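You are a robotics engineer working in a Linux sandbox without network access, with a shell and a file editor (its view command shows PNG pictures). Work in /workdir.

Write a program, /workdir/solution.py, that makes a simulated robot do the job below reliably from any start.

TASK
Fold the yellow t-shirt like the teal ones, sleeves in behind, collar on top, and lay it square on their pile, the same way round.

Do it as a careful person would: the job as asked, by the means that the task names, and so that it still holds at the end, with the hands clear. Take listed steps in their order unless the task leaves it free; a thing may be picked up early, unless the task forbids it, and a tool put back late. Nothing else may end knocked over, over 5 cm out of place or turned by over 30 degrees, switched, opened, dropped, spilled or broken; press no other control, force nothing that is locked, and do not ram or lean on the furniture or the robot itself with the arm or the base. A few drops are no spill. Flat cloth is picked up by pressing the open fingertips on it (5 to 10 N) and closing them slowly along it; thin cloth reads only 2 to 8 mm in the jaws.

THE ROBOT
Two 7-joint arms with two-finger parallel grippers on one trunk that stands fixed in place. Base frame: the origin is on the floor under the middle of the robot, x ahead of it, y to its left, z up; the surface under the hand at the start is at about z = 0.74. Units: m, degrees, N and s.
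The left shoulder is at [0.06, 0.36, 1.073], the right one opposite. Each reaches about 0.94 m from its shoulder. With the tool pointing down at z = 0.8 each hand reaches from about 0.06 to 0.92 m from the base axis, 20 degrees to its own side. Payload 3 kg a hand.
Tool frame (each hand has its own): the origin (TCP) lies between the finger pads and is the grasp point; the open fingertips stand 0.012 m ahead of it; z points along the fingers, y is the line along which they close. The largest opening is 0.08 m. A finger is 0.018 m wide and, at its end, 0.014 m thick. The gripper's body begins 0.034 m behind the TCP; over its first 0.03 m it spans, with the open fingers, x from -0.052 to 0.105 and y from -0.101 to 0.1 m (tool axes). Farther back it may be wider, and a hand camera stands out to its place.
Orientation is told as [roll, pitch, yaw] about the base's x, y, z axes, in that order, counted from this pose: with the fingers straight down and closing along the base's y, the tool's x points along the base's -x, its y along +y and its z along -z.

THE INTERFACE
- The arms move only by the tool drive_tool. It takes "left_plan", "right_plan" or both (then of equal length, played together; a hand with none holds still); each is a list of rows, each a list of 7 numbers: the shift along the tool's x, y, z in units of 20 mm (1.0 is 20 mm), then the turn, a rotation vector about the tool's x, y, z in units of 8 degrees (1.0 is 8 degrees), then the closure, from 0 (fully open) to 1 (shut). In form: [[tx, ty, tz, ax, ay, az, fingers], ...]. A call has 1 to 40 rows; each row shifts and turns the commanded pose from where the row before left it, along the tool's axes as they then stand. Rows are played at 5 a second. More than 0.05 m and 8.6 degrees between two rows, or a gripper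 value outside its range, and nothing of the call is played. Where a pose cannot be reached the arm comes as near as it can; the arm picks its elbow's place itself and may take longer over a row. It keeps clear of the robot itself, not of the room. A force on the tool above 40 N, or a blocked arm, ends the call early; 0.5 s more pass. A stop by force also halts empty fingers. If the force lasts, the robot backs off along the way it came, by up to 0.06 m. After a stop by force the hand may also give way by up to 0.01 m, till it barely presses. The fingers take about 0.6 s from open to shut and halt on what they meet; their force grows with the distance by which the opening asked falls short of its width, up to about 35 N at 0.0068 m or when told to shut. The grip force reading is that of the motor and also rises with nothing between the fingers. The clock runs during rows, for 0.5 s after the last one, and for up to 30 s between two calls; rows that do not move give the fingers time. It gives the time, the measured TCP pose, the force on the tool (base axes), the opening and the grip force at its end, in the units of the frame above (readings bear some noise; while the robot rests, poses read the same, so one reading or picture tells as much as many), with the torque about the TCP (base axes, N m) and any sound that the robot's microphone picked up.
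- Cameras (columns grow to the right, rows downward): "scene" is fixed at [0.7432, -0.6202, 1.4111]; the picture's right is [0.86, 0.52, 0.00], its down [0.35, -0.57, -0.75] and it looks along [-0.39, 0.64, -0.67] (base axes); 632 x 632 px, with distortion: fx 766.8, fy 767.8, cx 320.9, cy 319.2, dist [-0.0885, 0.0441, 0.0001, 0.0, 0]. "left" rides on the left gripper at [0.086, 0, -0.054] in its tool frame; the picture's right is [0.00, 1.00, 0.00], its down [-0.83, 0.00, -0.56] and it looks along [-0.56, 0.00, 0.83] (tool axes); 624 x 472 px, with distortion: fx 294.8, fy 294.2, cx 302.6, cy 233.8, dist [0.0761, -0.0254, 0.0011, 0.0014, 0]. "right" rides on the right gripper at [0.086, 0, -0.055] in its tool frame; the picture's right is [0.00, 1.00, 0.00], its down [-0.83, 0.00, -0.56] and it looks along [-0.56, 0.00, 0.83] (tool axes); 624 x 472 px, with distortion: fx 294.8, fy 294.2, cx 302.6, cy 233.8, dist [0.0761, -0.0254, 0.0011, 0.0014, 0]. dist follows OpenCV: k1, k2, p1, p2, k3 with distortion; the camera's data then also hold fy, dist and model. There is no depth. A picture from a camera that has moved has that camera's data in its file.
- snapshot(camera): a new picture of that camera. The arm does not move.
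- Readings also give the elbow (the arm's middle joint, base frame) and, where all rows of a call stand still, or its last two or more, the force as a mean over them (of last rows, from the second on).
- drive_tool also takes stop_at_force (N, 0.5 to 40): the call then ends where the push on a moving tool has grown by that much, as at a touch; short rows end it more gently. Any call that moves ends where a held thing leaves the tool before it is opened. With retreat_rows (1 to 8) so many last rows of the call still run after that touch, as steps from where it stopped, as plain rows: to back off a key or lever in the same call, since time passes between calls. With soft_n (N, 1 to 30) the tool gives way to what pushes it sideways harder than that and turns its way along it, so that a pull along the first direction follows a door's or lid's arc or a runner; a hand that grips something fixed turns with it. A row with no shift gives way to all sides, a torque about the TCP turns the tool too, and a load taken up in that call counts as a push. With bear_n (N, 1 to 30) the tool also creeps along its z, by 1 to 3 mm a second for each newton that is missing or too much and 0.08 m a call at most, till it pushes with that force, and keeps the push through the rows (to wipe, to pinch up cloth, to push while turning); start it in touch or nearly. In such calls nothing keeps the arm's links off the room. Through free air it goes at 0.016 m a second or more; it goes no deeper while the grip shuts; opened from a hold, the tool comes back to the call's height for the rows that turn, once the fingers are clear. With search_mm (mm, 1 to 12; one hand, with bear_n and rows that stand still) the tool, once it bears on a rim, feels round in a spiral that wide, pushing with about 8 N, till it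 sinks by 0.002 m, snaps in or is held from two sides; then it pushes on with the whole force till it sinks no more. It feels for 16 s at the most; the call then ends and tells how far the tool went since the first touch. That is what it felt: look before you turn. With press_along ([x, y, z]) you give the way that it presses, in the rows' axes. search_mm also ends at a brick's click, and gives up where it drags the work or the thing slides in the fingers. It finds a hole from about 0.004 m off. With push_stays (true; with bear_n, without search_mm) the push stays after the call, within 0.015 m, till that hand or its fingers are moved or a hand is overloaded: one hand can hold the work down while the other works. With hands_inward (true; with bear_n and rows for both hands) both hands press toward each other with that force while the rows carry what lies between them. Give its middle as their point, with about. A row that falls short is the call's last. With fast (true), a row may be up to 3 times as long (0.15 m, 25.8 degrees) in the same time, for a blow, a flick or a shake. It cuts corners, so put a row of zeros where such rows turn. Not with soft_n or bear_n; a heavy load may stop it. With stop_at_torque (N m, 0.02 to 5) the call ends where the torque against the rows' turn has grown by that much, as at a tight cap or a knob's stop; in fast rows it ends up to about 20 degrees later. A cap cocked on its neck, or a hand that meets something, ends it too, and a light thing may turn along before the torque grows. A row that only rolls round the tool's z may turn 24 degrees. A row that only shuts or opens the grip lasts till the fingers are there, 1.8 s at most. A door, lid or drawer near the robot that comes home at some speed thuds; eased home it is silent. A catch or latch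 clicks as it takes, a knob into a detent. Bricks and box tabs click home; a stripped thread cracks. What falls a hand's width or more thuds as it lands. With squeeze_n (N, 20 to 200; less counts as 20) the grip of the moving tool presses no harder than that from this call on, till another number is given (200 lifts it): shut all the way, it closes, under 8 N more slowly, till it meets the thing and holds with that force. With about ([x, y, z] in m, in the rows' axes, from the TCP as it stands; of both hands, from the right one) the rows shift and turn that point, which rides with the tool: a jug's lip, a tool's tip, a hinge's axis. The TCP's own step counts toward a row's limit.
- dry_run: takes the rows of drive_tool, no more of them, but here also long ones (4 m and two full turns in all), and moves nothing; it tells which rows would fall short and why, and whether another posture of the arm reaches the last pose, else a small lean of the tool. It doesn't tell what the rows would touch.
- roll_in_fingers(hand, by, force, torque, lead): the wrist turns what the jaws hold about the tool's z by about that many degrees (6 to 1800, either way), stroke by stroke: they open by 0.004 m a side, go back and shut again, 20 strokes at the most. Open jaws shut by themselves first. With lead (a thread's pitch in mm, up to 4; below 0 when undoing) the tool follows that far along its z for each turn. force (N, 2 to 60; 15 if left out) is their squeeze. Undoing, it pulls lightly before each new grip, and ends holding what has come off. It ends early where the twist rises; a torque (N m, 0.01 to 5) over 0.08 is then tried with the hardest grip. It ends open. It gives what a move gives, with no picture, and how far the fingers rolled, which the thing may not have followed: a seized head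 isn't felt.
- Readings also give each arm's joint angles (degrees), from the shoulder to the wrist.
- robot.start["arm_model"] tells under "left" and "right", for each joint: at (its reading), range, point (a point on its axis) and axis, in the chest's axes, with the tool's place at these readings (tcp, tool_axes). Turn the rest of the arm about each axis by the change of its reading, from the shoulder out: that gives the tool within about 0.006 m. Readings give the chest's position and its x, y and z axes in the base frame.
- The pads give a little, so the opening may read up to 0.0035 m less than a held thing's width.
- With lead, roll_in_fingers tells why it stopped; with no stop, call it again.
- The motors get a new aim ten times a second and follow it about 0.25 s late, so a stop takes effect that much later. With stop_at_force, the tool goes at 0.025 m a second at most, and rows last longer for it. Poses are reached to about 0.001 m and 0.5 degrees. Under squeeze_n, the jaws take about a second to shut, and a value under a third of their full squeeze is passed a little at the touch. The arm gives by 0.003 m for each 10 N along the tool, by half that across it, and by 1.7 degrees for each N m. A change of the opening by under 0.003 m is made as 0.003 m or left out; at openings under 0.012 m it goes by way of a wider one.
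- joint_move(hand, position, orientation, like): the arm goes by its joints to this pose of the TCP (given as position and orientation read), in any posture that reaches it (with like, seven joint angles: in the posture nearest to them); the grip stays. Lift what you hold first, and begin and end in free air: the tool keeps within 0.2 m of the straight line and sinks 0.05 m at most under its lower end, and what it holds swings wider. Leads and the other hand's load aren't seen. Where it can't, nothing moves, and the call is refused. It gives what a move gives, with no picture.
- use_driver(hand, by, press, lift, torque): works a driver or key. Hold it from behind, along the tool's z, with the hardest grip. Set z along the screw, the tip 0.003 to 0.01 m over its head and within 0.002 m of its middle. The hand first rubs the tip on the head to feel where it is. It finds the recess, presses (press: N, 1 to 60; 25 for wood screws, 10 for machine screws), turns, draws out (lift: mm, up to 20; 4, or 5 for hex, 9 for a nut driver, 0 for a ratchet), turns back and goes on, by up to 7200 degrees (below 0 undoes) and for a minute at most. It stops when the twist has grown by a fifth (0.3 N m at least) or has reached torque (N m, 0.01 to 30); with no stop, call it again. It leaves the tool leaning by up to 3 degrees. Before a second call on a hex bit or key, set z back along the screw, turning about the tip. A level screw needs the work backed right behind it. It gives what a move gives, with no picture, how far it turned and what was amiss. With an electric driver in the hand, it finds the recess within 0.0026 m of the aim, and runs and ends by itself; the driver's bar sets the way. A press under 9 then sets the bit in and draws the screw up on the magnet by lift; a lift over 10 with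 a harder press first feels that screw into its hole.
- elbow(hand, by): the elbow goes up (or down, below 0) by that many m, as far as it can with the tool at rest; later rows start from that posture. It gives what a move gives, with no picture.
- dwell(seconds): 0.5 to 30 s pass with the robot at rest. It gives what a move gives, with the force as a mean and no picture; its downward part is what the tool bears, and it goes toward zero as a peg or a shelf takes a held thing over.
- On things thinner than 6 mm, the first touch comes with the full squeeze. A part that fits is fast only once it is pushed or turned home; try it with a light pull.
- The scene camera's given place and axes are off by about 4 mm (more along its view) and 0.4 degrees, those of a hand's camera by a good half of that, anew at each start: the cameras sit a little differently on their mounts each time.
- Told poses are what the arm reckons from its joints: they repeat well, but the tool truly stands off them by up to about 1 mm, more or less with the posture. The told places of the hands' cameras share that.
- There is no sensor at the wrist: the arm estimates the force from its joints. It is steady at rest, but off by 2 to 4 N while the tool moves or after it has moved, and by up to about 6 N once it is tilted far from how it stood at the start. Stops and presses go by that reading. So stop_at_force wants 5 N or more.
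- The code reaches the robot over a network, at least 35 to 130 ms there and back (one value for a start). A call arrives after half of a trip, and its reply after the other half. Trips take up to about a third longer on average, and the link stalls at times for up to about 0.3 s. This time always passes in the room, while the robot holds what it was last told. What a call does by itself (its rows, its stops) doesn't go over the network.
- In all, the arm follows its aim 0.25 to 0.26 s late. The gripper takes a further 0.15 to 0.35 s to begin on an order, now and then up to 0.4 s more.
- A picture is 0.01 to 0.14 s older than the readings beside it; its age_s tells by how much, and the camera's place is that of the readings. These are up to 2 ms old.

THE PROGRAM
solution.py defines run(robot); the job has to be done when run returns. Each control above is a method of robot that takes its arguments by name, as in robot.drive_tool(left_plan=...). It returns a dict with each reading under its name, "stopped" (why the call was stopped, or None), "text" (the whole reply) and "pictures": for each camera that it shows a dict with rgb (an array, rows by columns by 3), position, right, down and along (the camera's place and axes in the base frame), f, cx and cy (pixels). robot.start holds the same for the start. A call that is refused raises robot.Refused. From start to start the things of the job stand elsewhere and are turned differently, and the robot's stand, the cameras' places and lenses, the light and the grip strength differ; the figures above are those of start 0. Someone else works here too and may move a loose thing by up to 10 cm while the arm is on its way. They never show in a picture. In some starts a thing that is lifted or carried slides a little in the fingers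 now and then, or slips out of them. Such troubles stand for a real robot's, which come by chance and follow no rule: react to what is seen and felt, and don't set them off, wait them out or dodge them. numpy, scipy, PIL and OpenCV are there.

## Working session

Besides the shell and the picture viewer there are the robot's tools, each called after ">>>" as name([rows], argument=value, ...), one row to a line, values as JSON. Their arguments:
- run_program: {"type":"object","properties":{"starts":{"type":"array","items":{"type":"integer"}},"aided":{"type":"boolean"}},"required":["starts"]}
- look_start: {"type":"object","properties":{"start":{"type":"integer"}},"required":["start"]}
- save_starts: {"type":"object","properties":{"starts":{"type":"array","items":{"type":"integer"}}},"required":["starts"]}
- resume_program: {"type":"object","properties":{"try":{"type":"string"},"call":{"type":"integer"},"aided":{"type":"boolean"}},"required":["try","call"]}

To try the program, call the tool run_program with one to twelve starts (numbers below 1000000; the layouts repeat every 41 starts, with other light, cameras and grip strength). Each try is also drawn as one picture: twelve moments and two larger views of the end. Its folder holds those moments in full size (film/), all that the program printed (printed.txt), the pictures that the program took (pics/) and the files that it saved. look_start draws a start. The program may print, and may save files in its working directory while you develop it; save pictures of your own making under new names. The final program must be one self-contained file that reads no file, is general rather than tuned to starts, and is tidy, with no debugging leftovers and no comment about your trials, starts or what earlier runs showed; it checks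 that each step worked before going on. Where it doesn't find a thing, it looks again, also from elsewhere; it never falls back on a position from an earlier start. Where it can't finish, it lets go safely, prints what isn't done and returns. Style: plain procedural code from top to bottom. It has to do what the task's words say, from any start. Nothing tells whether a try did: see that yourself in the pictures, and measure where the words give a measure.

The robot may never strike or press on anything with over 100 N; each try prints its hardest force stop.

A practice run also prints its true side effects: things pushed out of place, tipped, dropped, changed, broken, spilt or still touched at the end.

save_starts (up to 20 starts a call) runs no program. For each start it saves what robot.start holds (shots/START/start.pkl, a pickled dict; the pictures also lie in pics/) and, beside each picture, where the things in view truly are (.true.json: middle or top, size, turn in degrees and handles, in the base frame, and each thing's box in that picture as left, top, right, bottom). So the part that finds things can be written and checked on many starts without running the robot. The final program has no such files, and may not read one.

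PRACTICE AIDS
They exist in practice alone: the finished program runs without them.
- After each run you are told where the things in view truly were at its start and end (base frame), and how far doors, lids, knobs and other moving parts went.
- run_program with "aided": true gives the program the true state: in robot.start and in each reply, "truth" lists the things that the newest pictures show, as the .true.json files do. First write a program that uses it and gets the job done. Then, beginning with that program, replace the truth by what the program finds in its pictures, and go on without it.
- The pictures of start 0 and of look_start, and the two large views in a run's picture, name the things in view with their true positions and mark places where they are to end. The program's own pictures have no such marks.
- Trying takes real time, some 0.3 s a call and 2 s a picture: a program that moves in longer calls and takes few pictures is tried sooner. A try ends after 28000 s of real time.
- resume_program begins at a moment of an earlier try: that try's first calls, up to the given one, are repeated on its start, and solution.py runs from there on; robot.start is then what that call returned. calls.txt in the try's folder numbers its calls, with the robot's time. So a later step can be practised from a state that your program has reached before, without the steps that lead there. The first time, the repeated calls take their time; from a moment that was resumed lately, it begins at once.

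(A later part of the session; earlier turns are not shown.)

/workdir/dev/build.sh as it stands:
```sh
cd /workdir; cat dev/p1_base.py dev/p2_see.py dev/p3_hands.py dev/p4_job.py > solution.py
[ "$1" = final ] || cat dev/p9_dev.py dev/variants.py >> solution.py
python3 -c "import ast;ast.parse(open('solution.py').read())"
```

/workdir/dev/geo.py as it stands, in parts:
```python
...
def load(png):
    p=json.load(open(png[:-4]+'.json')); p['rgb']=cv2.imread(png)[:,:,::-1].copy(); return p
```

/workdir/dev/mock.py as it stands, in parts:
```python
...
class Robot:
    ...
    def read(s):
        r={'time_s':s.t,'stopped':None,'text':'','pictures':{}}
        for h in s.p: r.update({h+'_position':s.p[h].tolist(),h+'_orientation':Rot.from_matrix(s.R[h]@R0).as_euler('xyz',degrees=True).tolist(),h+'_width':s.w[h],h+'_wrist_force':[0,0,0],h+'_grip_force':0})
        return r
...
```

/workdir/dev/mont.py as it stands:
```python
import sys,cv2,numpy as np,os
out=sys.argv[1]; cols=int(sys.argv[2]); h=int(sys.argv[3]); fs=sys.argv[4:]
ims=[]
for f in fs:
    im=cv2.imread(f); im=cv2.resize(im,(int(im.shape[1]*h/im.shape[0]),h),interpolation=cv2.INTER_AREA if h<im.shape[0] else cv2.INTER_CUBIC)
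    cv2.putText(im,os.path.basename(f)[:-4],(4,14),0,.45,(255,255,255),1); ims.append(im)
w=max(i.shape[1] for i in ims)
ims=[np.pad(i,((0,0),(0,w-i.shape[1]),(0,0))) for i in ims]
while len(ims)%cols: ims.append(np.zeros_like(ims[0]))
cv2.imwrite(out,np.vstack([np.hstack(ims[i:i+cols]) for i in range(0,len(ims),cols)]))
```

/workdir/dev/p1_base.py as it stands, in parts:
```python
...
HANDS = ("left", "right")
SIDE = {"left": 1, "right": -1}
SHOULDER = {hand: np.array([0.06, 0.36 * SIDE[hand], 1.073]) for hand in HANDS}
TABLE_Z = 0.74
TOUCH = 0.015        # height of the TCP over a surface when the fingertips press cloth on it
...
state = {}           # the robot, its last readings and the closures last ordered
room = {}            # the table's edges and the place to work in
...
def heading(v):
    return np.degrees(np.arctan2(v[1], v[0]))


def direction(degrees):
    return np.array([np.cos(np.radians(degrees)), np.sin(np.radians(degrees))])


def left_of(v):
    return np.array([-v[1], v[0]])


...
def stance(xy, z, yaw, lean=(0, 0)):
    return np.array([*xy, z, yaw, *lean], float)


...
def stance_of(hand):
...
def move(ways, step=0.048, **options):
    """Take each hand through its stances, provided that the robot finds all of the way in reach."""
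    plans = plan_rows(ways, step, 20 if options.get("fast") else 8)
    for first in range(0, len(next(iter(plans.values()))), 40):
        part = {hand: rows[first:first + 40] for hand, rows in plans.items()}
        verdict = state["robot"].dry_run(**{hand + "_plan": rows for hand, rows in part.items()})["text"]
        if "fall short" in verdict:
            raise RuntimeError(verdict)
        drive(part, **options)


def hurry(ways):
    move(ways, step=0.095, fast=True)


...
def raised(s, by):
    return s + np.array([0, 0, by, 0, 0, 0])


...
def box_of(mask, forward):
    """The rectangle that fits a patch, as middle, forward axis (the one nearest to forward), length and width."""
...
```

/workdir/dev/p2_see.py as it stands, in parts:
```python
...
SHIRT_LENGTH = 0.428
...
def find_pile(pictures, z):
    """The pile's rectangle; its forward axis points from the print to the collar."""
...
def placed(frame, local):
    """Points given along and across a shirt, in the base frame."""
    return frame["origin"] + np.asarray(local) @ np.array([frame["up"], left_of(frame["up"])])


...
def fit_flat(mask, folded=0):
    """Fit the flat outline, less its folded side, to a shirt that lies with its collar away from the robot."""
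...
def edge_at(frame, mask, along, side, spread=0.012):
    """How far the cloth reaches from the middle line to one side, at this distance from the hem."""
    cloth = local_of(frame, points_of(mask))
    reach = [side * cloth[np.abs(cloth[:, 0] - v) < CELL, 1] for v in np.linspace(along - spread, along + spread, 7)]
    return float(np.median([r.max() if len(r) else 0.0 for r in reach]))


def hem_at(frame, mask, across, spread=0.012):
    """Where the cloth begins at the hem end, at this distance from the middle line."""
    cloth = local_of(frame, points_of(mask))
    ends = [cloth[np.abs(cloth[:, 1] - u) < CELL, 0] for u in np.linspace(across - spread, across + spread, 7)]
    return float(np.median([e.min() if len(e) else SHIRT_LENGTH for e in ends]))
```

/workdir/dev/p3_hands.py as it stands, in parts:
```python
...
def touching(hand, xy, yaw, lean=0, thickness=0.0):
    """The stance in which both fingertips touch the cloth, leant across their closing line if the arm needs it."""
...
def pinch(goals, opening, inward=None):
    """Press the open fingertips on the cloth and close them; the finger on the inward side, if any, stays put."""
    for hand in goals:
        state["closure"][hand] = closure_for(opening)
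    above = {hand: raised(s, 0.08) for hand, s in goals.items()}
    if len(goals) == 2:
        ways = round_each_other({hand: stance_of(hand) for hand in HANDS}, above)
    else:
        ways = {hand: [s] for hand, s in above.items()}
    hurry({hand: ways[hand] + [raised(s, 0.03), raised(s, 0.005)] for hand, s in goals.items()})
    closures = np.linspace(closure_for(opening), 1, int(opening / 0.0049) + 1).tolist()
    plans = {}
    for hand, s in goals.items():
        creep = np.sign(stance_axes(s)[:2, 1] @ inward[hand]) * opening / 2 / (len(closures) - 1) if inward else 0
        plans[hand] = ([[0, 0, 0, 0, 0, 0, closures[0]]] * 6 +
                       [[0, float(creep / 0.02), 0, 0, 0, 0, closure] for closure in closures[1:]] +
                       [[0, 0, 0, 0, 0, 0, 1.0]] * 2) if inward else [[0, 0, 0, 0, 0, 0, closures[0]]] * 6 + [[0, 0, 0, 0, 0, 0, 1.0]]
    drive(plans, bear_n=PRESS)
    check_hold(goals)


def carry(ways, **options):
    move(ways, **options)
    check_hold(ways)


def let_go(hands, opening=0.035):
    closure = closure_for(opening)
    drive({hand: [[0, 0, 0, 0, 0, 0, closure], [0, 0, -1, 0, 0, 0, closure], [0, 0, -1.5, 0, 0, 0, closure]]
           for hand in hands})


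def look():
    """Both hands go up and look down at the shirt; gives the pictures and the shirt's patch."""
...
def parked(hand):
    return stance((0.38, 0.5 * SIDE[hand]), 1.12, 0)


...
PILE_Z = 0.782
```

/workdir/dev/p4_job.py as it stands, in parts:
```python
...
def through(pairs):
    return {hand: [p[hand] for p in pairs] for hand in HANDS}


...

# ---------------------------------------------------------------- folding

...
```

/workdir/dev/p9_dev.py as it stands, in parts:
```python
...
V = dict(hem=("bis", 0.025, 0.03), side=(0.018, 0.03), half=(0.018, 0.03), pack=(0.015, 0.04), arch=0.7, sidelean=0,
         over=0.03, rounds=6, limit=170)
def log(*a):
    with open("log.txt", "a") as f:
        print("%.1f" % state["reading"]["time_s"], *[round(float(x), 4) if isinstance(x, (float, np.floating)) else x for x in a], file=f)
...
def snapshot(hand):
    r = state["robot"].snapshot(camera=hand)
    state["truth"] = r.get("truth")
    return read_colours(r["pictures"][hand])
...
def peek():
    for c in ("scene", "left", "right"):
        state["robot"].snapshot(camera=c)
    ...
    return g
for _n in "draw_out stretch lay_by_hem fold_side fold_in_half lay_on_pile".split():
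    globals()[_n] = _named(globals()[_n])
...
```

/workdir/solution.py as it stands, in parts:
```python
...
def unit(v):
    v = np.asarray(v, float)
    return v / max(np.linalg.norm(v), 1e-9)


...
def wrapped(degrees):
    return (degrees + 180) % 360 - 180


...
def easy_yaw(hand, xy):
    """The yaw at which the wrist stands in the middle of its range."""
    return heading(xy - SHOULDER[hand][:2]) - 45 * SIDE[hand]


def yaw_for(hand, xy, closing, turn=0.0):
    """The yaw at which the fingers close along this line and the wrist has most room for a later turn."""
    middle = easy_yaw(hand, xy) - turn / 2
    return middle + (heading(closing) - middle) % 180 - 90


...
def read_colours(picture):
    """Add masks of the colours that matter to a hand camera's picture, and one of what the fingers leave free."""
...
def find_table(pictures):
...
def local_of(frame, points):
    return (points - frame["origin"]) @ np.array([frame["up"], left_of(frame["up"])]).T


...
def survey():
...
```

>>> run_program(starts=[12], aided=true)

```text
start 12: the program ran to its end; ended at 80 s after 139 calls; force stops 0; side effects: none; picture: runs/012_start12/film.png
truly, at the start (base frame, m): yellow t-shirt middle [0.746, -0.176, 0.766], its own corners (two of the hem, then the upper outer ends) [[0.765, -0.18, 0.741], [0.723, -0.127, 0.741], [0.697, -0.094, 0.745], [0.822, -0.24, 0.741]], the middle of its top edge [0.731, -0.062, 0.741], 24% lying open; folded t-shirt middle [0.672, -0.52, 0.771], turned -72.0 degrees; folded t-shirt middle [0.681, -0.509, 0.75], turned -75.0 degrees
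truly, at the end (base frame, m): yellow t-shirt middle [0.78, -0.258, 0.76], its own corners (two of the hem, then the upper outer ends) [[0.78, -0.251, 0.741], [0.752, -0.191, 0.741], [0.757, -0.15, 0.744], [0.795, -0.369, 0.741]], the middle of its top edge [0.849, -0.136, 0.75], 28% lying open
left 0.33 0.7 ok/ok ok/ok ok/ok ok/ok ok/ok [0.3229, 0.29, 1.2539]
left 0.41 0.775 ok/ok ok/ok ok/ok ok/ok ok/ok [0.3548, 0.2909, 1.195]
left 0.47 0.8 ARM008/ok ok/ok ok/ok ok/ok ok/ok [0.3649, 0.2928, 1.1668]
right 0.33 0.7 ok/ok ok/ok ok/ok ok/ok ok/ok [0.33, -0.321, 1.2529]
right 0.41 0.775 ok/ok ok/ok ok/ok ok/ok ok/ok [0.36, -0.3191, 1.194]
right 0.47 0.8 ok/ok ok/ok ok/ok ok/ok ok/ok [0.37, -0.3119, 1.165]
(0.55, 0, 0.9, 0, 0.12, 12) ok [ -0. -12.]
(0.55, 0, 0.9, 0, 0.08, 12) ok [  0. -12.]
(0.55, 0, 0.9, 0, 0.08, 0) ok [ 0. -0.]
(0.55, 0, 0.9, 0, 0.08, 12) ok [ -0. -12.]
(0.65, -0.3, 1.03, 0, 0.08, 12) ok [  7. -18.]
(0.42, -0.3, 0.86, 0, 0.08, 12) ok [  0. -12.]
(0.42, -0.3, 0.86, 34, 0.08, 12) ok [  6. -10.]
(0.42, -0.3, 0.86, -34, 0.08, 12) ok [ -6. -10.]
(0.62, -0.4, 1.03, -34, 0.08, 12) ok [ 27. -48.]
(0.66, -0.25, 1.03, 34, 0.08, 12) ok [  7. -10.]
(0.55, 0, 0.9, 0, 0.08, 12) ok [ -0. -12.]
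```

```bash
cd /workdir; python3 - <<'E'
s=open('dev/p1_base.py').read()
s=s.replace('''        if "fall short" in verdict:
''','''        if "fall short" in verdict and not (len(ways) == 2 and "other arm" in verdict):
''')
open('dev/p1_base.py','w').write(s)
s=open('dev/p3_hands.py').read()
s=s.replace(''' if inward else [[0, 0, 0, 0, 0, 0, closures[0]]] * 6 + [[0, 0, 0, 0, 0, 0, 1.0]]''','')
open('dev/p3_hands.py','w').write(s)
s=open('dev/p4_job.py').read()
i=s.index('# ---------------------------------------------------------------- folding')
open('dev/old_folds.py','w').write(s[i:])
open('dev/p4_job.py','w').write(s[:i].rstrip()+'\n')
E
cat > dev/p5_fold.py <<'E'


# ---------------------------------------------------------------- folding

def shifted(s, by, rise=0.0, lean=(0, 0)):
    return s + np.r_[by, rise, 0, lean]


def tuck_side(shirt, frame, side, line):
    """Lift the shirt along a crease, so that side and sleeve hang from it, and lay it down on top of them."""
    far_hand, near_hand = HANDS[::side]
    out, yaw = side * left_of(frame["up"]), heading(frame["up"])
    low = placed(frame, (hem_at(frame, shirt, side * line) + V["hem_in"], side * line))
    low += frame["up"] * max(0.0, room["near"] + 0.018 - low[0])
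    high = placed(frame, (V["v_top"], side * line))
    high -= frame["up"] * max(0.0, np.linalg.norm(high - SHOULDER[far_hand][:2]) - 0.82)
    pinch({far_hand: touching(far_hand, high, yaw), near_hand: touching(near_hand, low, yaw)}, V["side_open"])
    rise = V["rise"]
    way = [(-0.03, 0.04, 0), (-0.12, rise, 0), (-0.15, rise, 0), (-0.09, rise - 0.03, 0), (-0.015, 0.045, 8), (V["over"], 0.012, 12)]
    carry({hand: [shifted(stance_of(hand), out * a, b, -out * lean) for a, b, lean in way[:3]] for hand in HANDS}, step=0.04)
    peek()
    carry({hand: [shifted(stance_of(hand), out * (a + 0.15), b - rise, -out * lean) for a, b, lean in way[3:]] for hand in HANDS}, step=0.03)
    let_go(HANDS)
    move({near_hand: [shifted(stance_of(near_hand), -0.12 * out, 0.03)]})


def fold_in_half(shirt, length, pile, surface):
    """Lift the strip at both ends of its cross crease, so that it doubles, and trail it onto the pile."""
    strip = box_of(shirt, (1, 0))
    log("strip", strip)
    up = strip["up"]
    frame = {"origin": strip["middle"] + up * (strip["length"] / 2 - SHIRT_LENGTH), "up": up}
    along = SHIRT_LENGTH - length
    goals = {}
    for hand in HANDS:
        across = SIDE[hand] * (edge_at(frame, shirt, along, SIDE[hand]) - V["half_in"])
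        goals[hand] = touching(hand, placed(frame, (along, across)), heading(up) - 90 * SIDE[hand], 6, 0.003)
    pinch(goals, V["half_open"])
    half = np.linalg.norm((goals["left"] - goals["right"])[:2]) / 2
    hang = length - V["half_open"] / 2
    end = pile["middle"] + pile["up"] * (length / 2 - hang)

    def over_pile(out, height):
        return {hand: stance(end + pile["up"] * out + SIDE[hand] * half * left_of(pile["up"]), surface + TOUCH + height,
                             heading(pile["up"]) - 90 * SIDE[hand], -6 * SIDE[hand] * left_of(pile["up"])) for hand in HANDS}

    over = V["over2"]
    lifted = {hand: raised(stance_of(hand), hang + 0.07) for hand in HANDS}
    carry(through([lifted, over_pile(hang + over, hang + 0.03)]), step=0.035)
    peek()
    carry(through([over_pile(hang + over, hang - 0.015), over_pile(hang - 0.04, hang - 0.04), over_pile(0.025, 0.04), over_pile(0, 0.012)]), step=0.025)
    peek()
    let_go(HANDS, 0.05)


def look_at_pile():
    pile = room["pile"]
    hurry({"left": [parked("left")], "right": [stance(pile["middle"] - (0.02, 0), 1.05, 0, (-15, 0))]})
    room["pile"] = find_pile([snapshot("right")], PILE_Z - 0.01)
    return room["pile"]


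def run(robot):
    pass
E
sed -i 's#dev/p4_job.py >#dev/p4_job.py dev/p5_fold.py >#' dev/build.sh
sed -i 's/fold_side fold_in_half lay_on_pile/tuck_side fold_in_half/' dev/p9_dev.py
cat > dev/variants.py <<'E'
V.update(hem_in=0.02,v_top=0.385,side_open=0.045,rise=0.15,over=0.0,half_in=0.016,half_open=0.055,over2=0.03,limit=400)
def run(robot):
    state.update(robot=robot, reading=robot.start, closure={hand: 0.0 for hand in HANDS})
    room.update(far=0.978,near=0.392,middle=0.08,left=.57)
    shirt=look()[1]
    tuck_side(shirt,fit_flat(shirt),1,0.094)
    shirt=look()[1]
    tuck_side(shirt,fit_flat(shirt,1),-1,0.094)
    shirt=look()[1]
    fold_in_half(shirt,0.229,{"middle":np.array([.58,0.03]),"up":direction(0)},TABLE_Z)
    look()
E
sh dev/build.sh; python3 dev/mock.py 10 006_start10/l3 2>&1| cut -c1-150
```

```text
1.5     5 fast l [0.522 0.25  1.17 ] [ 0. -8. -0.] w80.0 F[0 0 0] r [ 0.522 -0.09   1.17 ] [ 0. -8. -0.] w80.0 F[0 0 0] 
1.5 LOOK 0 []
1.5 == tuck_side
3.6     8 fast l [0.779 0.175 0.76 ] [1. 0. 0.] w45.0 F[0 0 0] r [0.416 0.167 0.76 ] [ 1.  0. -0.] w45.0 F[0 0 0] 
7.5     17 bear_n l [0.779 0.175 0.76 ] [1. 0. 0.] w3.0 F[0 0 0] r [0.416 0.167 0.76 ] [ 1.  0. -0.] w3.0 F[0 0 0] 
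9.4     7 l [0.782 0.025 0.91 ] [ 1.  3. -1.] w3.0 F[0 0 0] r [0.419 0.017 0.91 ] [ 1.  0. -0.] w3.0 F[0 0 0] 
11.7     9 l [0.779 0.175 0.772] [  1.   3. -13.] w3.0 F[0 0 0] r [0.416 0.167 0.772] [  1.   0. -12.] w3.0 F[0 0 0] 
12.8     3 l [0.776 0.187 0.821] [  1.   3. -13.] w35.0 F[0 0 0] r [0.416 0.178 0.821] [  1.   0. -12.] w35.0 F[0 0 0] 
13.9     3 r [0.418 0.058 0.851] [  1.   0. -12.] w35.0 F[0 0 0] 
15.8     7 fast l [0.522 0.25  1.17 ] [-0. -8.  0.] w80.0 F[0 0 0] r [ 0.522 -0.09   1.17 ] [ 0. -8. -0.] w80.0 F[0 0 0] 
15.8 LOOK 1 []
15.8 == tuck_side
17.9     8 fast r [ 0.782 -0.014  0.76 ] [0. 9. 0.] w45.0 F[0 0 0] l [ 0.418 -0.017  0.76 ] [ 0.  0. -0.] w45.0 F[0 0 0] 
21.8     17 bear_n r [ 0.782 -0.014  0.76 ] [0. 9. 0.] w3.0 F[0 0 0] l [ 0.418 -0.017  0.76 ] [ 0.  0. -0.] w3.0 F[0 0 0] 
23.7     7 l [0.417 0.133 0.91 ] [ 0.  0. -0.] w3.0 F[0 0 0] r [0.781 0.136 0.91 ] [ 0. 26. 12.] w3.0 F[0 0 0] 
26.0     9 l [ 0.418 -0.017  0.772] [ 0. -0. 12.] w3.0 F[0 0 0] r [ 0.782 -0.014  0.776] [ 0. 26. 24.] w3.0 F[0 0 0] 
27.1     3 l [ 0.418 -0.027  0.821] [ 0. -0. 12.] w35.0 F[0 0 0] r [ 0.76  -0.034  0.817] [ 0. 26. 24.] w35.0 F[0 0 0] 
28.2     3 l [0.417 0.093 0.851] [ 0. -0. 12.] w35.0 F[0 0 0] 
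29.9     6 fast l [0.522 0.25  1.17 ] [ 0. -8.  0.] w80.0 F[0 0 0] r [ 0.522 -0.09   1.17 ] [-0. -8. -0.] w80.0 F[0 0 0] 
29.9 LOOK 2 []
29.9 == fold_in_half
29.9 strip {'middle': array([0.607, 0.097]), 'up': array([ 1.   , -0.002]), 'length': np.float64(0.4218340012834149), 'width': np.float64(0.3486540292
31.8     7 fast l [0.589 0.216 0.763] [-90.  -0.  -6.] w55.0 F[0 0 0] r [ 0.589 -0.062  0.763] [90.  0.  6.] w55.0 F[0 0 0] 
36.1     19 bear_n l [0.589 0.216 0.763] [-90.  -0.  -6.] w3.0 F[0 0 0] r [ 0.589 -0.062  0.763] [90.  0.  6.] w3.0 F[0 0 0] 
39.2     13 l [0.724 0.169 0.986] [-90.  -0.  -6.] w3.0 F[0 0 0] r [ 0.724 -0.109  0.986] [90. -0.  6.] w3.0 F[0 0 0] 
42.7     15 l [0.493 0.169 0.767] [-90.  -0.  -6.] w3.0 F[0 0 0] r [ 0.493 -0.109  0.767] [90.  0.  6.] w3.0 F[0 0 0] 
43.8     3 l [0.493 0.174 0.817] [-90.  -0.  -6.] w50.0 F[0 0 0] r [ 0.493 -0.114  0.817] [90.  0.  6.] w50.0 F[0 0 0] 
45.5     6 fast l [0.522 0.25  1.17 ] [ 0. -8.  0.] w80.0 F[0 0 0] r [ 0.522 -0.09   1.17 ] [-0. -8. -0.] w80.0 F[0 0 0] 
45.5 LOOK 3 []
 1.106614589691162
```

```bash
cd /workdir; python3 - <<'E'
s=open('dev/p5_fold.py').read()
s=s.replace('''    pinch({far_hand: touching(far_hand, high, yaw), near_hand: touching(near_hand, low, yaw)}, V["side_open"])
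''','''    goals = {far_hand: touching(far_hand, high, yaw), near_hand: touching(near_hand, low, yaw)}
    pinch(goals, V["side_open"])
''')
s=s.replace("shifted(stance_of(hand), out * a, b,","shifted(goals[hand], out * a, b,").replace("shifted(stance_of(hand), out * (a + 0.15), b - rise,","shifted(goals[hand], out * a, b,")
open('dev/p5_fold.py','w').write(s)
E
sh dev/build.sh
```

```text
(no output)
```

>>> resume_program(try="006_start10", call=39, aided=true)

```text
start 10: the program ran to its end; ended at 136 s after 56 calls; force stops 0; side effects: none; picture: runs/013_start10/film.png
truly, at the start (base frame, m): yellow t-shirt middle [0.688, 0.064, 0.766], its own corners (two of the hem, then the upper outer ends) [[0.706, 0.058, 0.741], [0.669, 0.114, 0.741], [0.646, 0.149, 0.745], [0.758, -0.007, 0.741]], the middle of its top edge [0.682, 0.178, 0.741], 24% lying open; folded t-shirt middle [0.742, -0.311, 0.771], turned -74.0 degrees; folded t-shirt middle [0.752, -0.3, 0.75], turned -76.0 degrees
truly, at the end (base frame, m): yellow t-shirt middle [0.579, 0.027, 0.752], its own corners (two of the hem, then the upper outer ends) [[0.641, 0.107, 0.752], [0.646, -0.049, 0.745], [0.643, 0.034, 0.744], [0.635, 0.051, 0.743]], the middle of its top edge [0.703, 0.025, 0.742], 34% lying open
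```

```bash
cd /workdir; cut -c1-170 runs/013*/log.txt | grep -v fast; python3 dev/stages.py 013 all : 0.0013 4;  python3 dev/mont.py dev/o2.png 4 380 $(ls runs/013*/pics/*scene.png | tail -4); python3 -c "
import cv2,numpy as np
a=cv2.imread('dev/o.png');b=cv2.imread('dev/o2.png');b=cv2.resize(b,None,fx=a.shape[1]/b.shape[1],fy=a.shape[1]/b.shape[1]);cv2.imwrite('dev/o.png',np.vstack([a,b[:,:a.shape[1]]]))"
```

```text
67.0 LOOK 0 (0.768, 0.89)
67.0 == tuck_side
79.2     17 bear_n l [0.778 0.173 0.755] [ 1. -0. -0.] w5.6 F[-1. -0.  7.] r [0.418 0.17  0.755] [1. 1. 0.] w5.2 F[-0. -0.  7.] 
81.9     7 l [0.781 0.026 0.9  ] [ 1.  3. -1.] w3.6 F[-0. -1. -1.] r [0.42  0.017 0.901] [ 1. -0. -0.] w4.6 F[ 0.  0. -1.] 
85.4     9 l [0.779 0.174 0.767] [  1.   0. -12.] w3.6 F[-1. -2. -1.] r [0.415 0.167 0.767] [  1.   0. -12.] w4.6 F[-0.  0. -1.] 
87.2     3 l [0.779 0.184 0.816] [  1.   0. -12.] w34.8 F[-0. -1. -1.] r [0.415 0.177 0.816] [  1.   0. -12.] w34.6 F[ 1.  1. -1.] 
88.4     3 r [0.418 0.058 0.846] [  1.   0. -12.] w34.6 F[-0.  1. -2.] 
90.4 LOOK 1 (0.767, 0.75)
90.4 == tuck_side
102.9     17 bear_n r [0.79  0.005 0.756] [ 2. 12.  1.] w3.6 F[-0.  1.  7.] l [ 0.416 -0.007  0.755] [ 2.  0. -0.] w4.8 F[ 1. -1.  7.] 
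105.0     7 l [0.412 0.142 0.902] [ 2. -0.  0.] w4.8 F[-1. -0.  1.] r [0.781 0.157 0.898] [ 2. 31. 14.] w3.6 F[-2.  1.  0.] 
107.7     9 l [ 0.418 -0.008  0.767] [ 2. -1. 13.] w4.8 F[-1.  0.  1.] r [0.788 0.008 0.767] [ 2. 11. 13.] w3.6 F[-1.  1.  0.] 
109.6     3 l [ 0.418 -0.019  0.816] [ 2. -1. 12.] w34.8 F[-2. -1.  0.] r [ 0.777 -0.004  0.814] [ 2. 12. 13.] w35.6 F[-2. -0. -1.] 
110.8     3 l [0.413 0.101 0.846] [ 2. -0. 12.] w34.8 F[-1.  0.  1.] 
112.8 LOOK 2 (0.768, 0.59)
112.8 == fold_in_half
112.8 strip {'middle': array([0.607, 0.085]), 'up': array([1.   , 0.029]), 'length': np.float64(0.4276572531454557), 'width': np.float64(0.2036583993182476)}
124.8     19 bear_n l [0.592 0.172 0.757] [-88.   1.  -6.] w6.6 F[-2. -1.  8.] r [ 0.592 -0.002  0.757] [92. -0.  6.] w7.2 F[-1. -0.  8.] 
128.0     13 l [0.725 0.119 0.983] [-90.  -1.  -6.] w6.4 F[-2. -2.  1.] r [ 0.723 -0.059  0.984] [90. -0.  6.] w6.8 F[-0.  2. -1.] 
131.8     15 l [0.494 0.119 0.766] [-90.   0.  -6.] w6.4 F[0. 0. 1.] r [ 0.494 -0.058  0.766] [90.  0.  6.] w6.8 F[-0.  1. -1.] 
133.6     3 l [0.493 0.124 0.815] [-90.   0.  -6.] w50.4 F[ 1. -2. -1.] r [ 0.494 -0.065  0.815] [90. -0.  6.] w49.8 F[-0.  0. -1.] 
136.2 LOOK 3 (0.776, 0.34)
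```

View /workdir/dev/o.png

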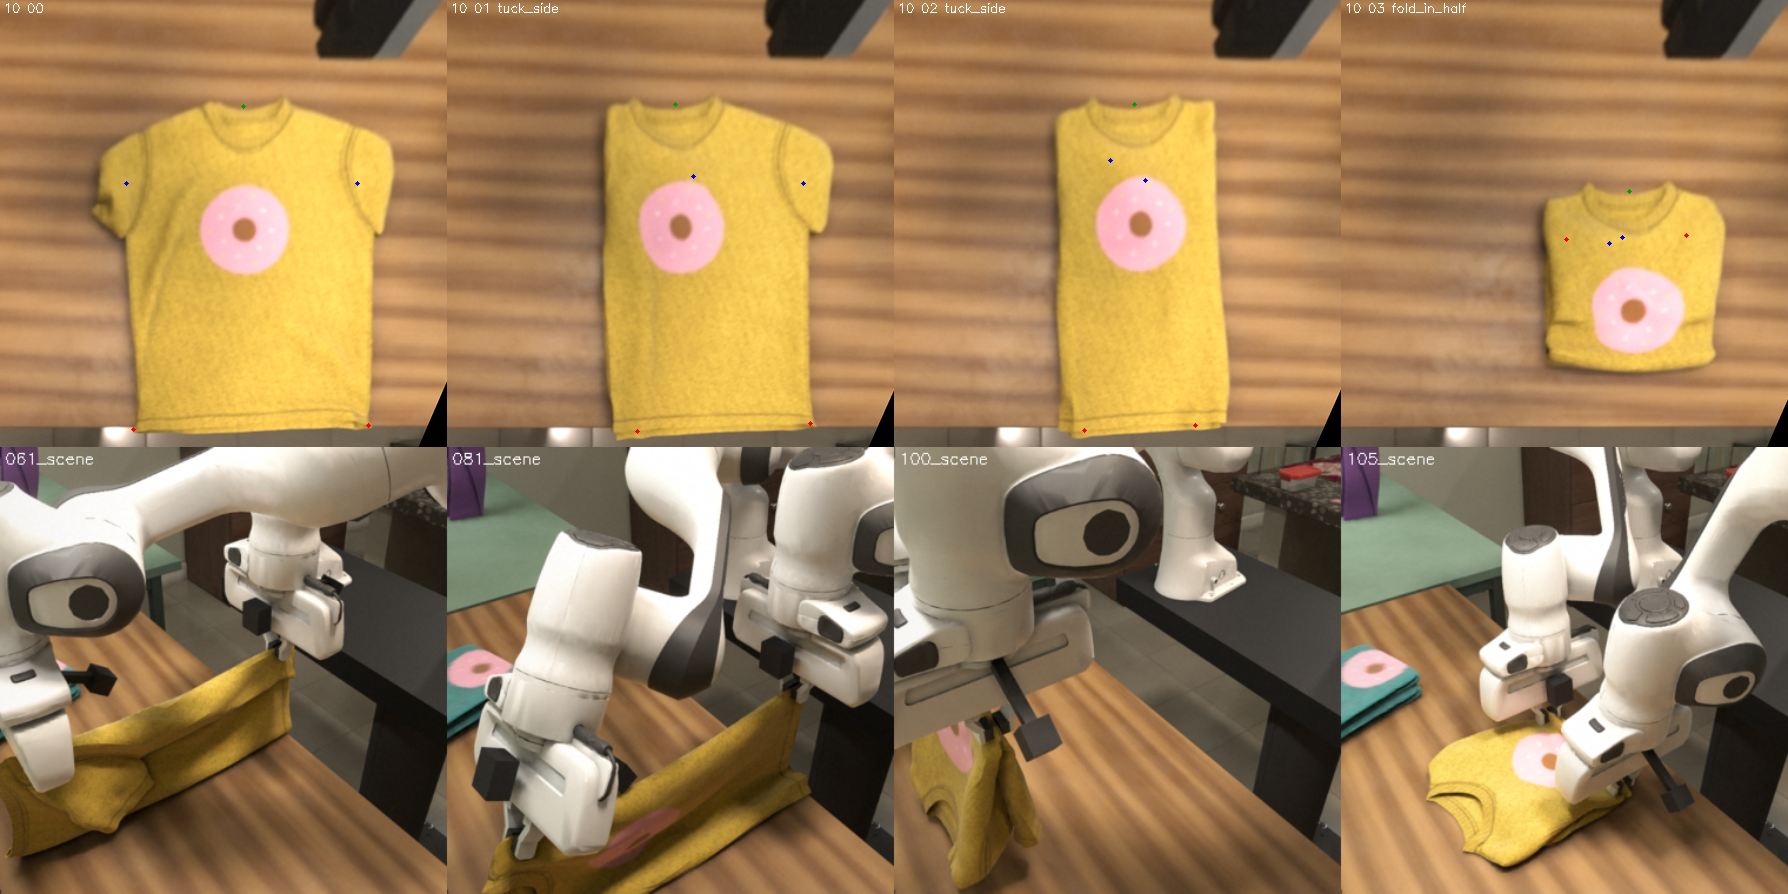

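```bash
cd /workdir; python3 - <<'E'
s=open('dev/p5_fold.py').read()
i=s.index('def look_at_pile'); 
s=s[:i]+'''# ---------------------------------------------------------------- the pile

def view_pile():
    """A picture from over the place where the pile was last seen."""
    pile, shoulder = room["pile"], SHOULDER["right"][:2]
    out = pile["middle"] + 0.065 * pile["up"] - shoulder
    spot = shoulder + unit(out) * min(np.linalg.norm(out), 0.7)
    state["closure"]["right"] = 0.0
    hurry({"left": [parked("left")], "right": [stance(spot, 1.02, heading(pile["up"]), -18 * pile["up"])]})
    return snapshot("right")


def look_at_pile():
    room["pile"] = find_pile([view_pile()], PILE_Z - 0.01)
    return room["pile"]


def corners_of(box, margin=0.0):
    signs = np.array([(1, 1), (1, -1), (-1, -1), (-1, 1)])
    return placed({"origin": box["middle"], "up": box["up"]}, signs * (np.array([box["length"], box["width"]]) / 2 + margin))


def way_into_reach(pile):
    """How far the pile has to come toward the robot and to the left for both hands to work over it."""
    corners, best = corners_of(pile), None
    pullable = np.linalg.norm(corners[:2].mean(0) - SHOULDER["right"][:2]) < 0.785
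    for back in np.arange(0, 0.2 if pullable else 0.01, 0.02):
        for aside in np.arange(0, 0.6, 0.01):
            moved = corners - back * pile["up"] + aside * left_of(pile["up"])
            far_left, near_left = np.linalg.norm(moved[[0, 3]] - SHOULDER["left"][:2], axis=1)
            faults = (far_left - 0.87, near_left - 0.78, room["near"] + 0.02 - moved[:, 0].min(),
                      0.3 - np.linalg.norm(moved[2] - SHOULDER["right"][:2]))
            cost = (aside + back + 0.15 * (back > 0) + 3 * max(0, moved[:, 1].max() + 0.14) +
                    30 * sum(max(0, fault) for fault in faults))
            if best is None or cost < best[0]:
                best = cost, back, aside, moved[:, 1].max()
    return best[1:]


def push_pile(pile, way, distance, lean):
    """Slide the pile along one of its axes, with the open fingertips against the foot of its side."""
    half = (pile["length"] if abs(way @ pile["up"]) > 0.7 else pile["width"]) / 2
    touch = pile["middle"] - way * (half + 0.009 + 0.00015 * lean)
    yaw = easy_yaw("right", touch) + wrapped(heading(-way) - easy_yaw("right", touch)) if lean else \\
        yaw_for("right", touch, left_of(way))
    start = stance(touch - 0.03 * way, TABLE_Z + 0.019, yaw, lean * way)
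    state["closure"]["right"] = 0.0
    hurry({"right": [raised(start, 0.12), raised(start, 0.04), start]})
    end = shifted(start, way * (0.03 + distance))
    move({"right": [end]}, step=0.02)
    move({"right": [shifted(end, -0.025 * way), shifted(end, -0.03 * way, 0.12)]})


def run(robot):
    pass
'''
open('dev/p5_fold.py','w').write(s)
E
cat > dev/variants.py <<'E'
def show(tag):
    p=look_at_pile(); T=sorted([t for t in state["truth"] if t["name"][0]=="f"],key=lambda t:-t["centre"][2])
    log(tag,"seen",p["middle"],round(heading(p["up"]),1),p["length"],p["width"],"err",*[(np.round(1000*local_of({"origin":p["middle"],"up":p["up"]},np.array(t["centre"][:2]))),round(t["yaw"]+90-heading(p["up"]))) for t in T])
    return p
def run(robot):
    state.update(robot=robot, reading=robot.start, closure={hand: 0.0 for hand in HANDS})
    survey()
    home=show("A")
    back,aside,_=way_into_reach(home)
    heap=[t for t in robot.start["truth"] if t["name"][0]=="y"][0]
    aside=float(np.clip(heap["centre"][1]-0.16-corners_of(home)[:,1].max(),0.02,aside+.02))
    log("plan",back,aside)
    try:
        p=home
        if back: push_pile(p,-p["up"],back,0); p=show("B")
        push_pile(p,left_of(p["up"]),aside,0); p=show("C")
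        push_pile(p,-left_of(p["up"]),(p["middle"]-home["middle"])@left_of(p["up"]),40); p=show("D")
        if back: push_pile(p,p["up"],-(p["middle"]-home["middle"])@p["up"],40); p=show("E")
    except RuntimeError as e: print(e)
E
sh dev/build.sh; cat > dev/t3.py <<'E'
import json,glob,pickle
exec(open('solution.py').read().split('# ======')[0])
out=[]
for s in range(40):
    th=sum([json.load(open(f))['things'] for f in glob.glob(f'shots/{s}/pics/*.true.json')],[])
    t=[t for t in th if t['name'].startswith('fold')]
    if not t: continue
    t=max(t,key=lambda t:t['centre'][2]); c=np.array(t['centre'][:2]); up=direction(t['yaw']+90)
    st=pickle.load(open(f'shots/{s}/start.pkl','rb'))
    tb=find_table([read_colours(st['pictures'][h]) for h in HANDS]); room.update(tb); room['near']=tb['far']-.59
    print('%2d near %.2f c %.2f %.2f hd %3.0f'%(s,room['near'],*c,t['yaw']+90),'back %.2f aside %.2f edge %.2f'%way_into_reach(dict(middle=c,up=up,length=.229,width=.189)),end='  |  ' if s%2==0 else '\n')
E
python3 dev/t3.py
```

```text
 0 near 0.34 c 0.70 -0.60 hd  27 back 0.00 aside 0.27 edge -0.22  |   1 near 0.44 c 0.69 -0.34 hd   1 back 0.00 aside 0.14 edge -0.10
 2 near 0.24 c 0.59 -0.58 hd  -9 back 0.12 aside 0.20 edge -0.26  |   3 near 0.24 c 0.55 -0.55 hd  -8 back 0.00 aside 0.26 edge -0.18
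 4 near 0.40 c 0.62 -0.37 hd   9 back 0.00 aside 0.05 edge -0.21  |   5 near 0.24 c 0.45 -0.63 hd  -2 back 0.00 aside 0.20 edge -0.33
 6 near 0.34 c 0.54 -0.43 hd  22 back 0.00 aside 0.05 edge -0.26  |   7 near 0.34 c 0.66 -0.52 hd  29 back 0.00 aside 0.19 edge -0.22
 8 near 0.34 c 0.60 -0.42 hd  21 back 0.00 aside 0.06 edge -0.23  |   9 near 0.34 c 0.56 -0.65 hd  10 back 0.00 aside 0.24 edge -0.30
10 near 0.39 c 0.74 -0.31 hd  16 back 0.00 aside 0.10 edge -0.09  |  11 near 0.34 c 0.53 -0.41 hd -20 back 0.00 aside 0.18 edge -0.11
12 near 0.45 c 0.67 -0.52 hd  18 back 0.00 aside 0.18 edge -0.22  |  13 near 0.29 c 0.54 -0.40 hd  23 back 0.00 aside 0.02 edge -0.25
14 near 0.35 c 0.65 -0.42 hd  -8 back 0.16 aside 0.02 edge -0.27  |  15 near 0.39 c 0.62 -0.48 hd  33 back 0.00 aside 0.15 edge -0.22
16 near 0.29 c 0.57 -0.34 hd  11 back 0.00 aside 0.00 edge -0.23  |  17 near 0.30 c 0.65 -0.57 hd  17 back 0.00 aside 0.22 edge -0.24
18 near 0.24 c 0.55 -0.44 hd -13 back 0.00 aside 0.17 edge -0.15  |  19 near 0.34 c 0.55 -0.66 hd -27 back 0.18 aside 0.33 edge -0.15
20 near 0.29 c 0.57 -0.56 hd  -3 back 0.00 aside 0.26 edge -0.20  |  21 near 0.39 c 0.65 -0.48 hd  14 back 0.00 aside 0.14 edge -0.23
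22 near 0.34 c 0.68 -0.45 hd -22 back 0.18 aside 0.12 edge -0.14  |  23 near 0.34 c 0.53 -0.55 hd  21 back 0.00 aside 0.15 edge -0.28
24 near 0.24 c 0.49 -0.39 hd -15 back 0.00 aside 0.04 edge -0.23  |  26 near 0.24 c 0.44 -0.52 hd  34 back 0.00 aside 0.12 edge -0.28  |  27 near 0.45 c 0.72 -0.35 hd -21 back 0.16 aside 0.11 edge -0.06
28 near 0.40 c 0.58 -0.57 hd -26 back 0.16 aside 0.28 edge -0.12  |  29 near 0.35 c 0.69 -0.36 hd -20 back 0.16 aside 0.02 edge -0.16
30 near 0.44 c 0.65 -0.31 hd  15 back 0.00 aside 0.00 edge -0.19  |  31 near 0.34 c 0.69 -0.36 hd -31 back 0.18 aside 0.00 edge -0.13
32 near 0.34 c 0.60 -0.51 hd  22 back 0.00 aside 0.14 edge -0.25  |  33 near 0.24 c 0.58 -0.58 hd   2 back 0.00 aside 0.24 edge -0.24
34 near 0.44 c 0.67 -0.46 hd  19 back 0.00 aside 0.13 edge -0.21  |  35 near 0.34 c 0.52 -0.42 hd   5 back 0.00 aside 0.02 edge -0.29
36 near 0.34 c 0.51 -0.50 hd  -1 back 0.00 aside 0.12 edge -0.29  |  37 near 0.34 c 0.53 -0.36 hd -27 back 0.04 aside 0.06 edge -0.16
38 near 0.29 c 0.62 -0.35 hd  22 back 0.00 aside 0.01 edge -0.21  |  39 near 0.44 c 0.80 -0.44 hd  12 back 0.00 aside 0.29 edge -0.04
```

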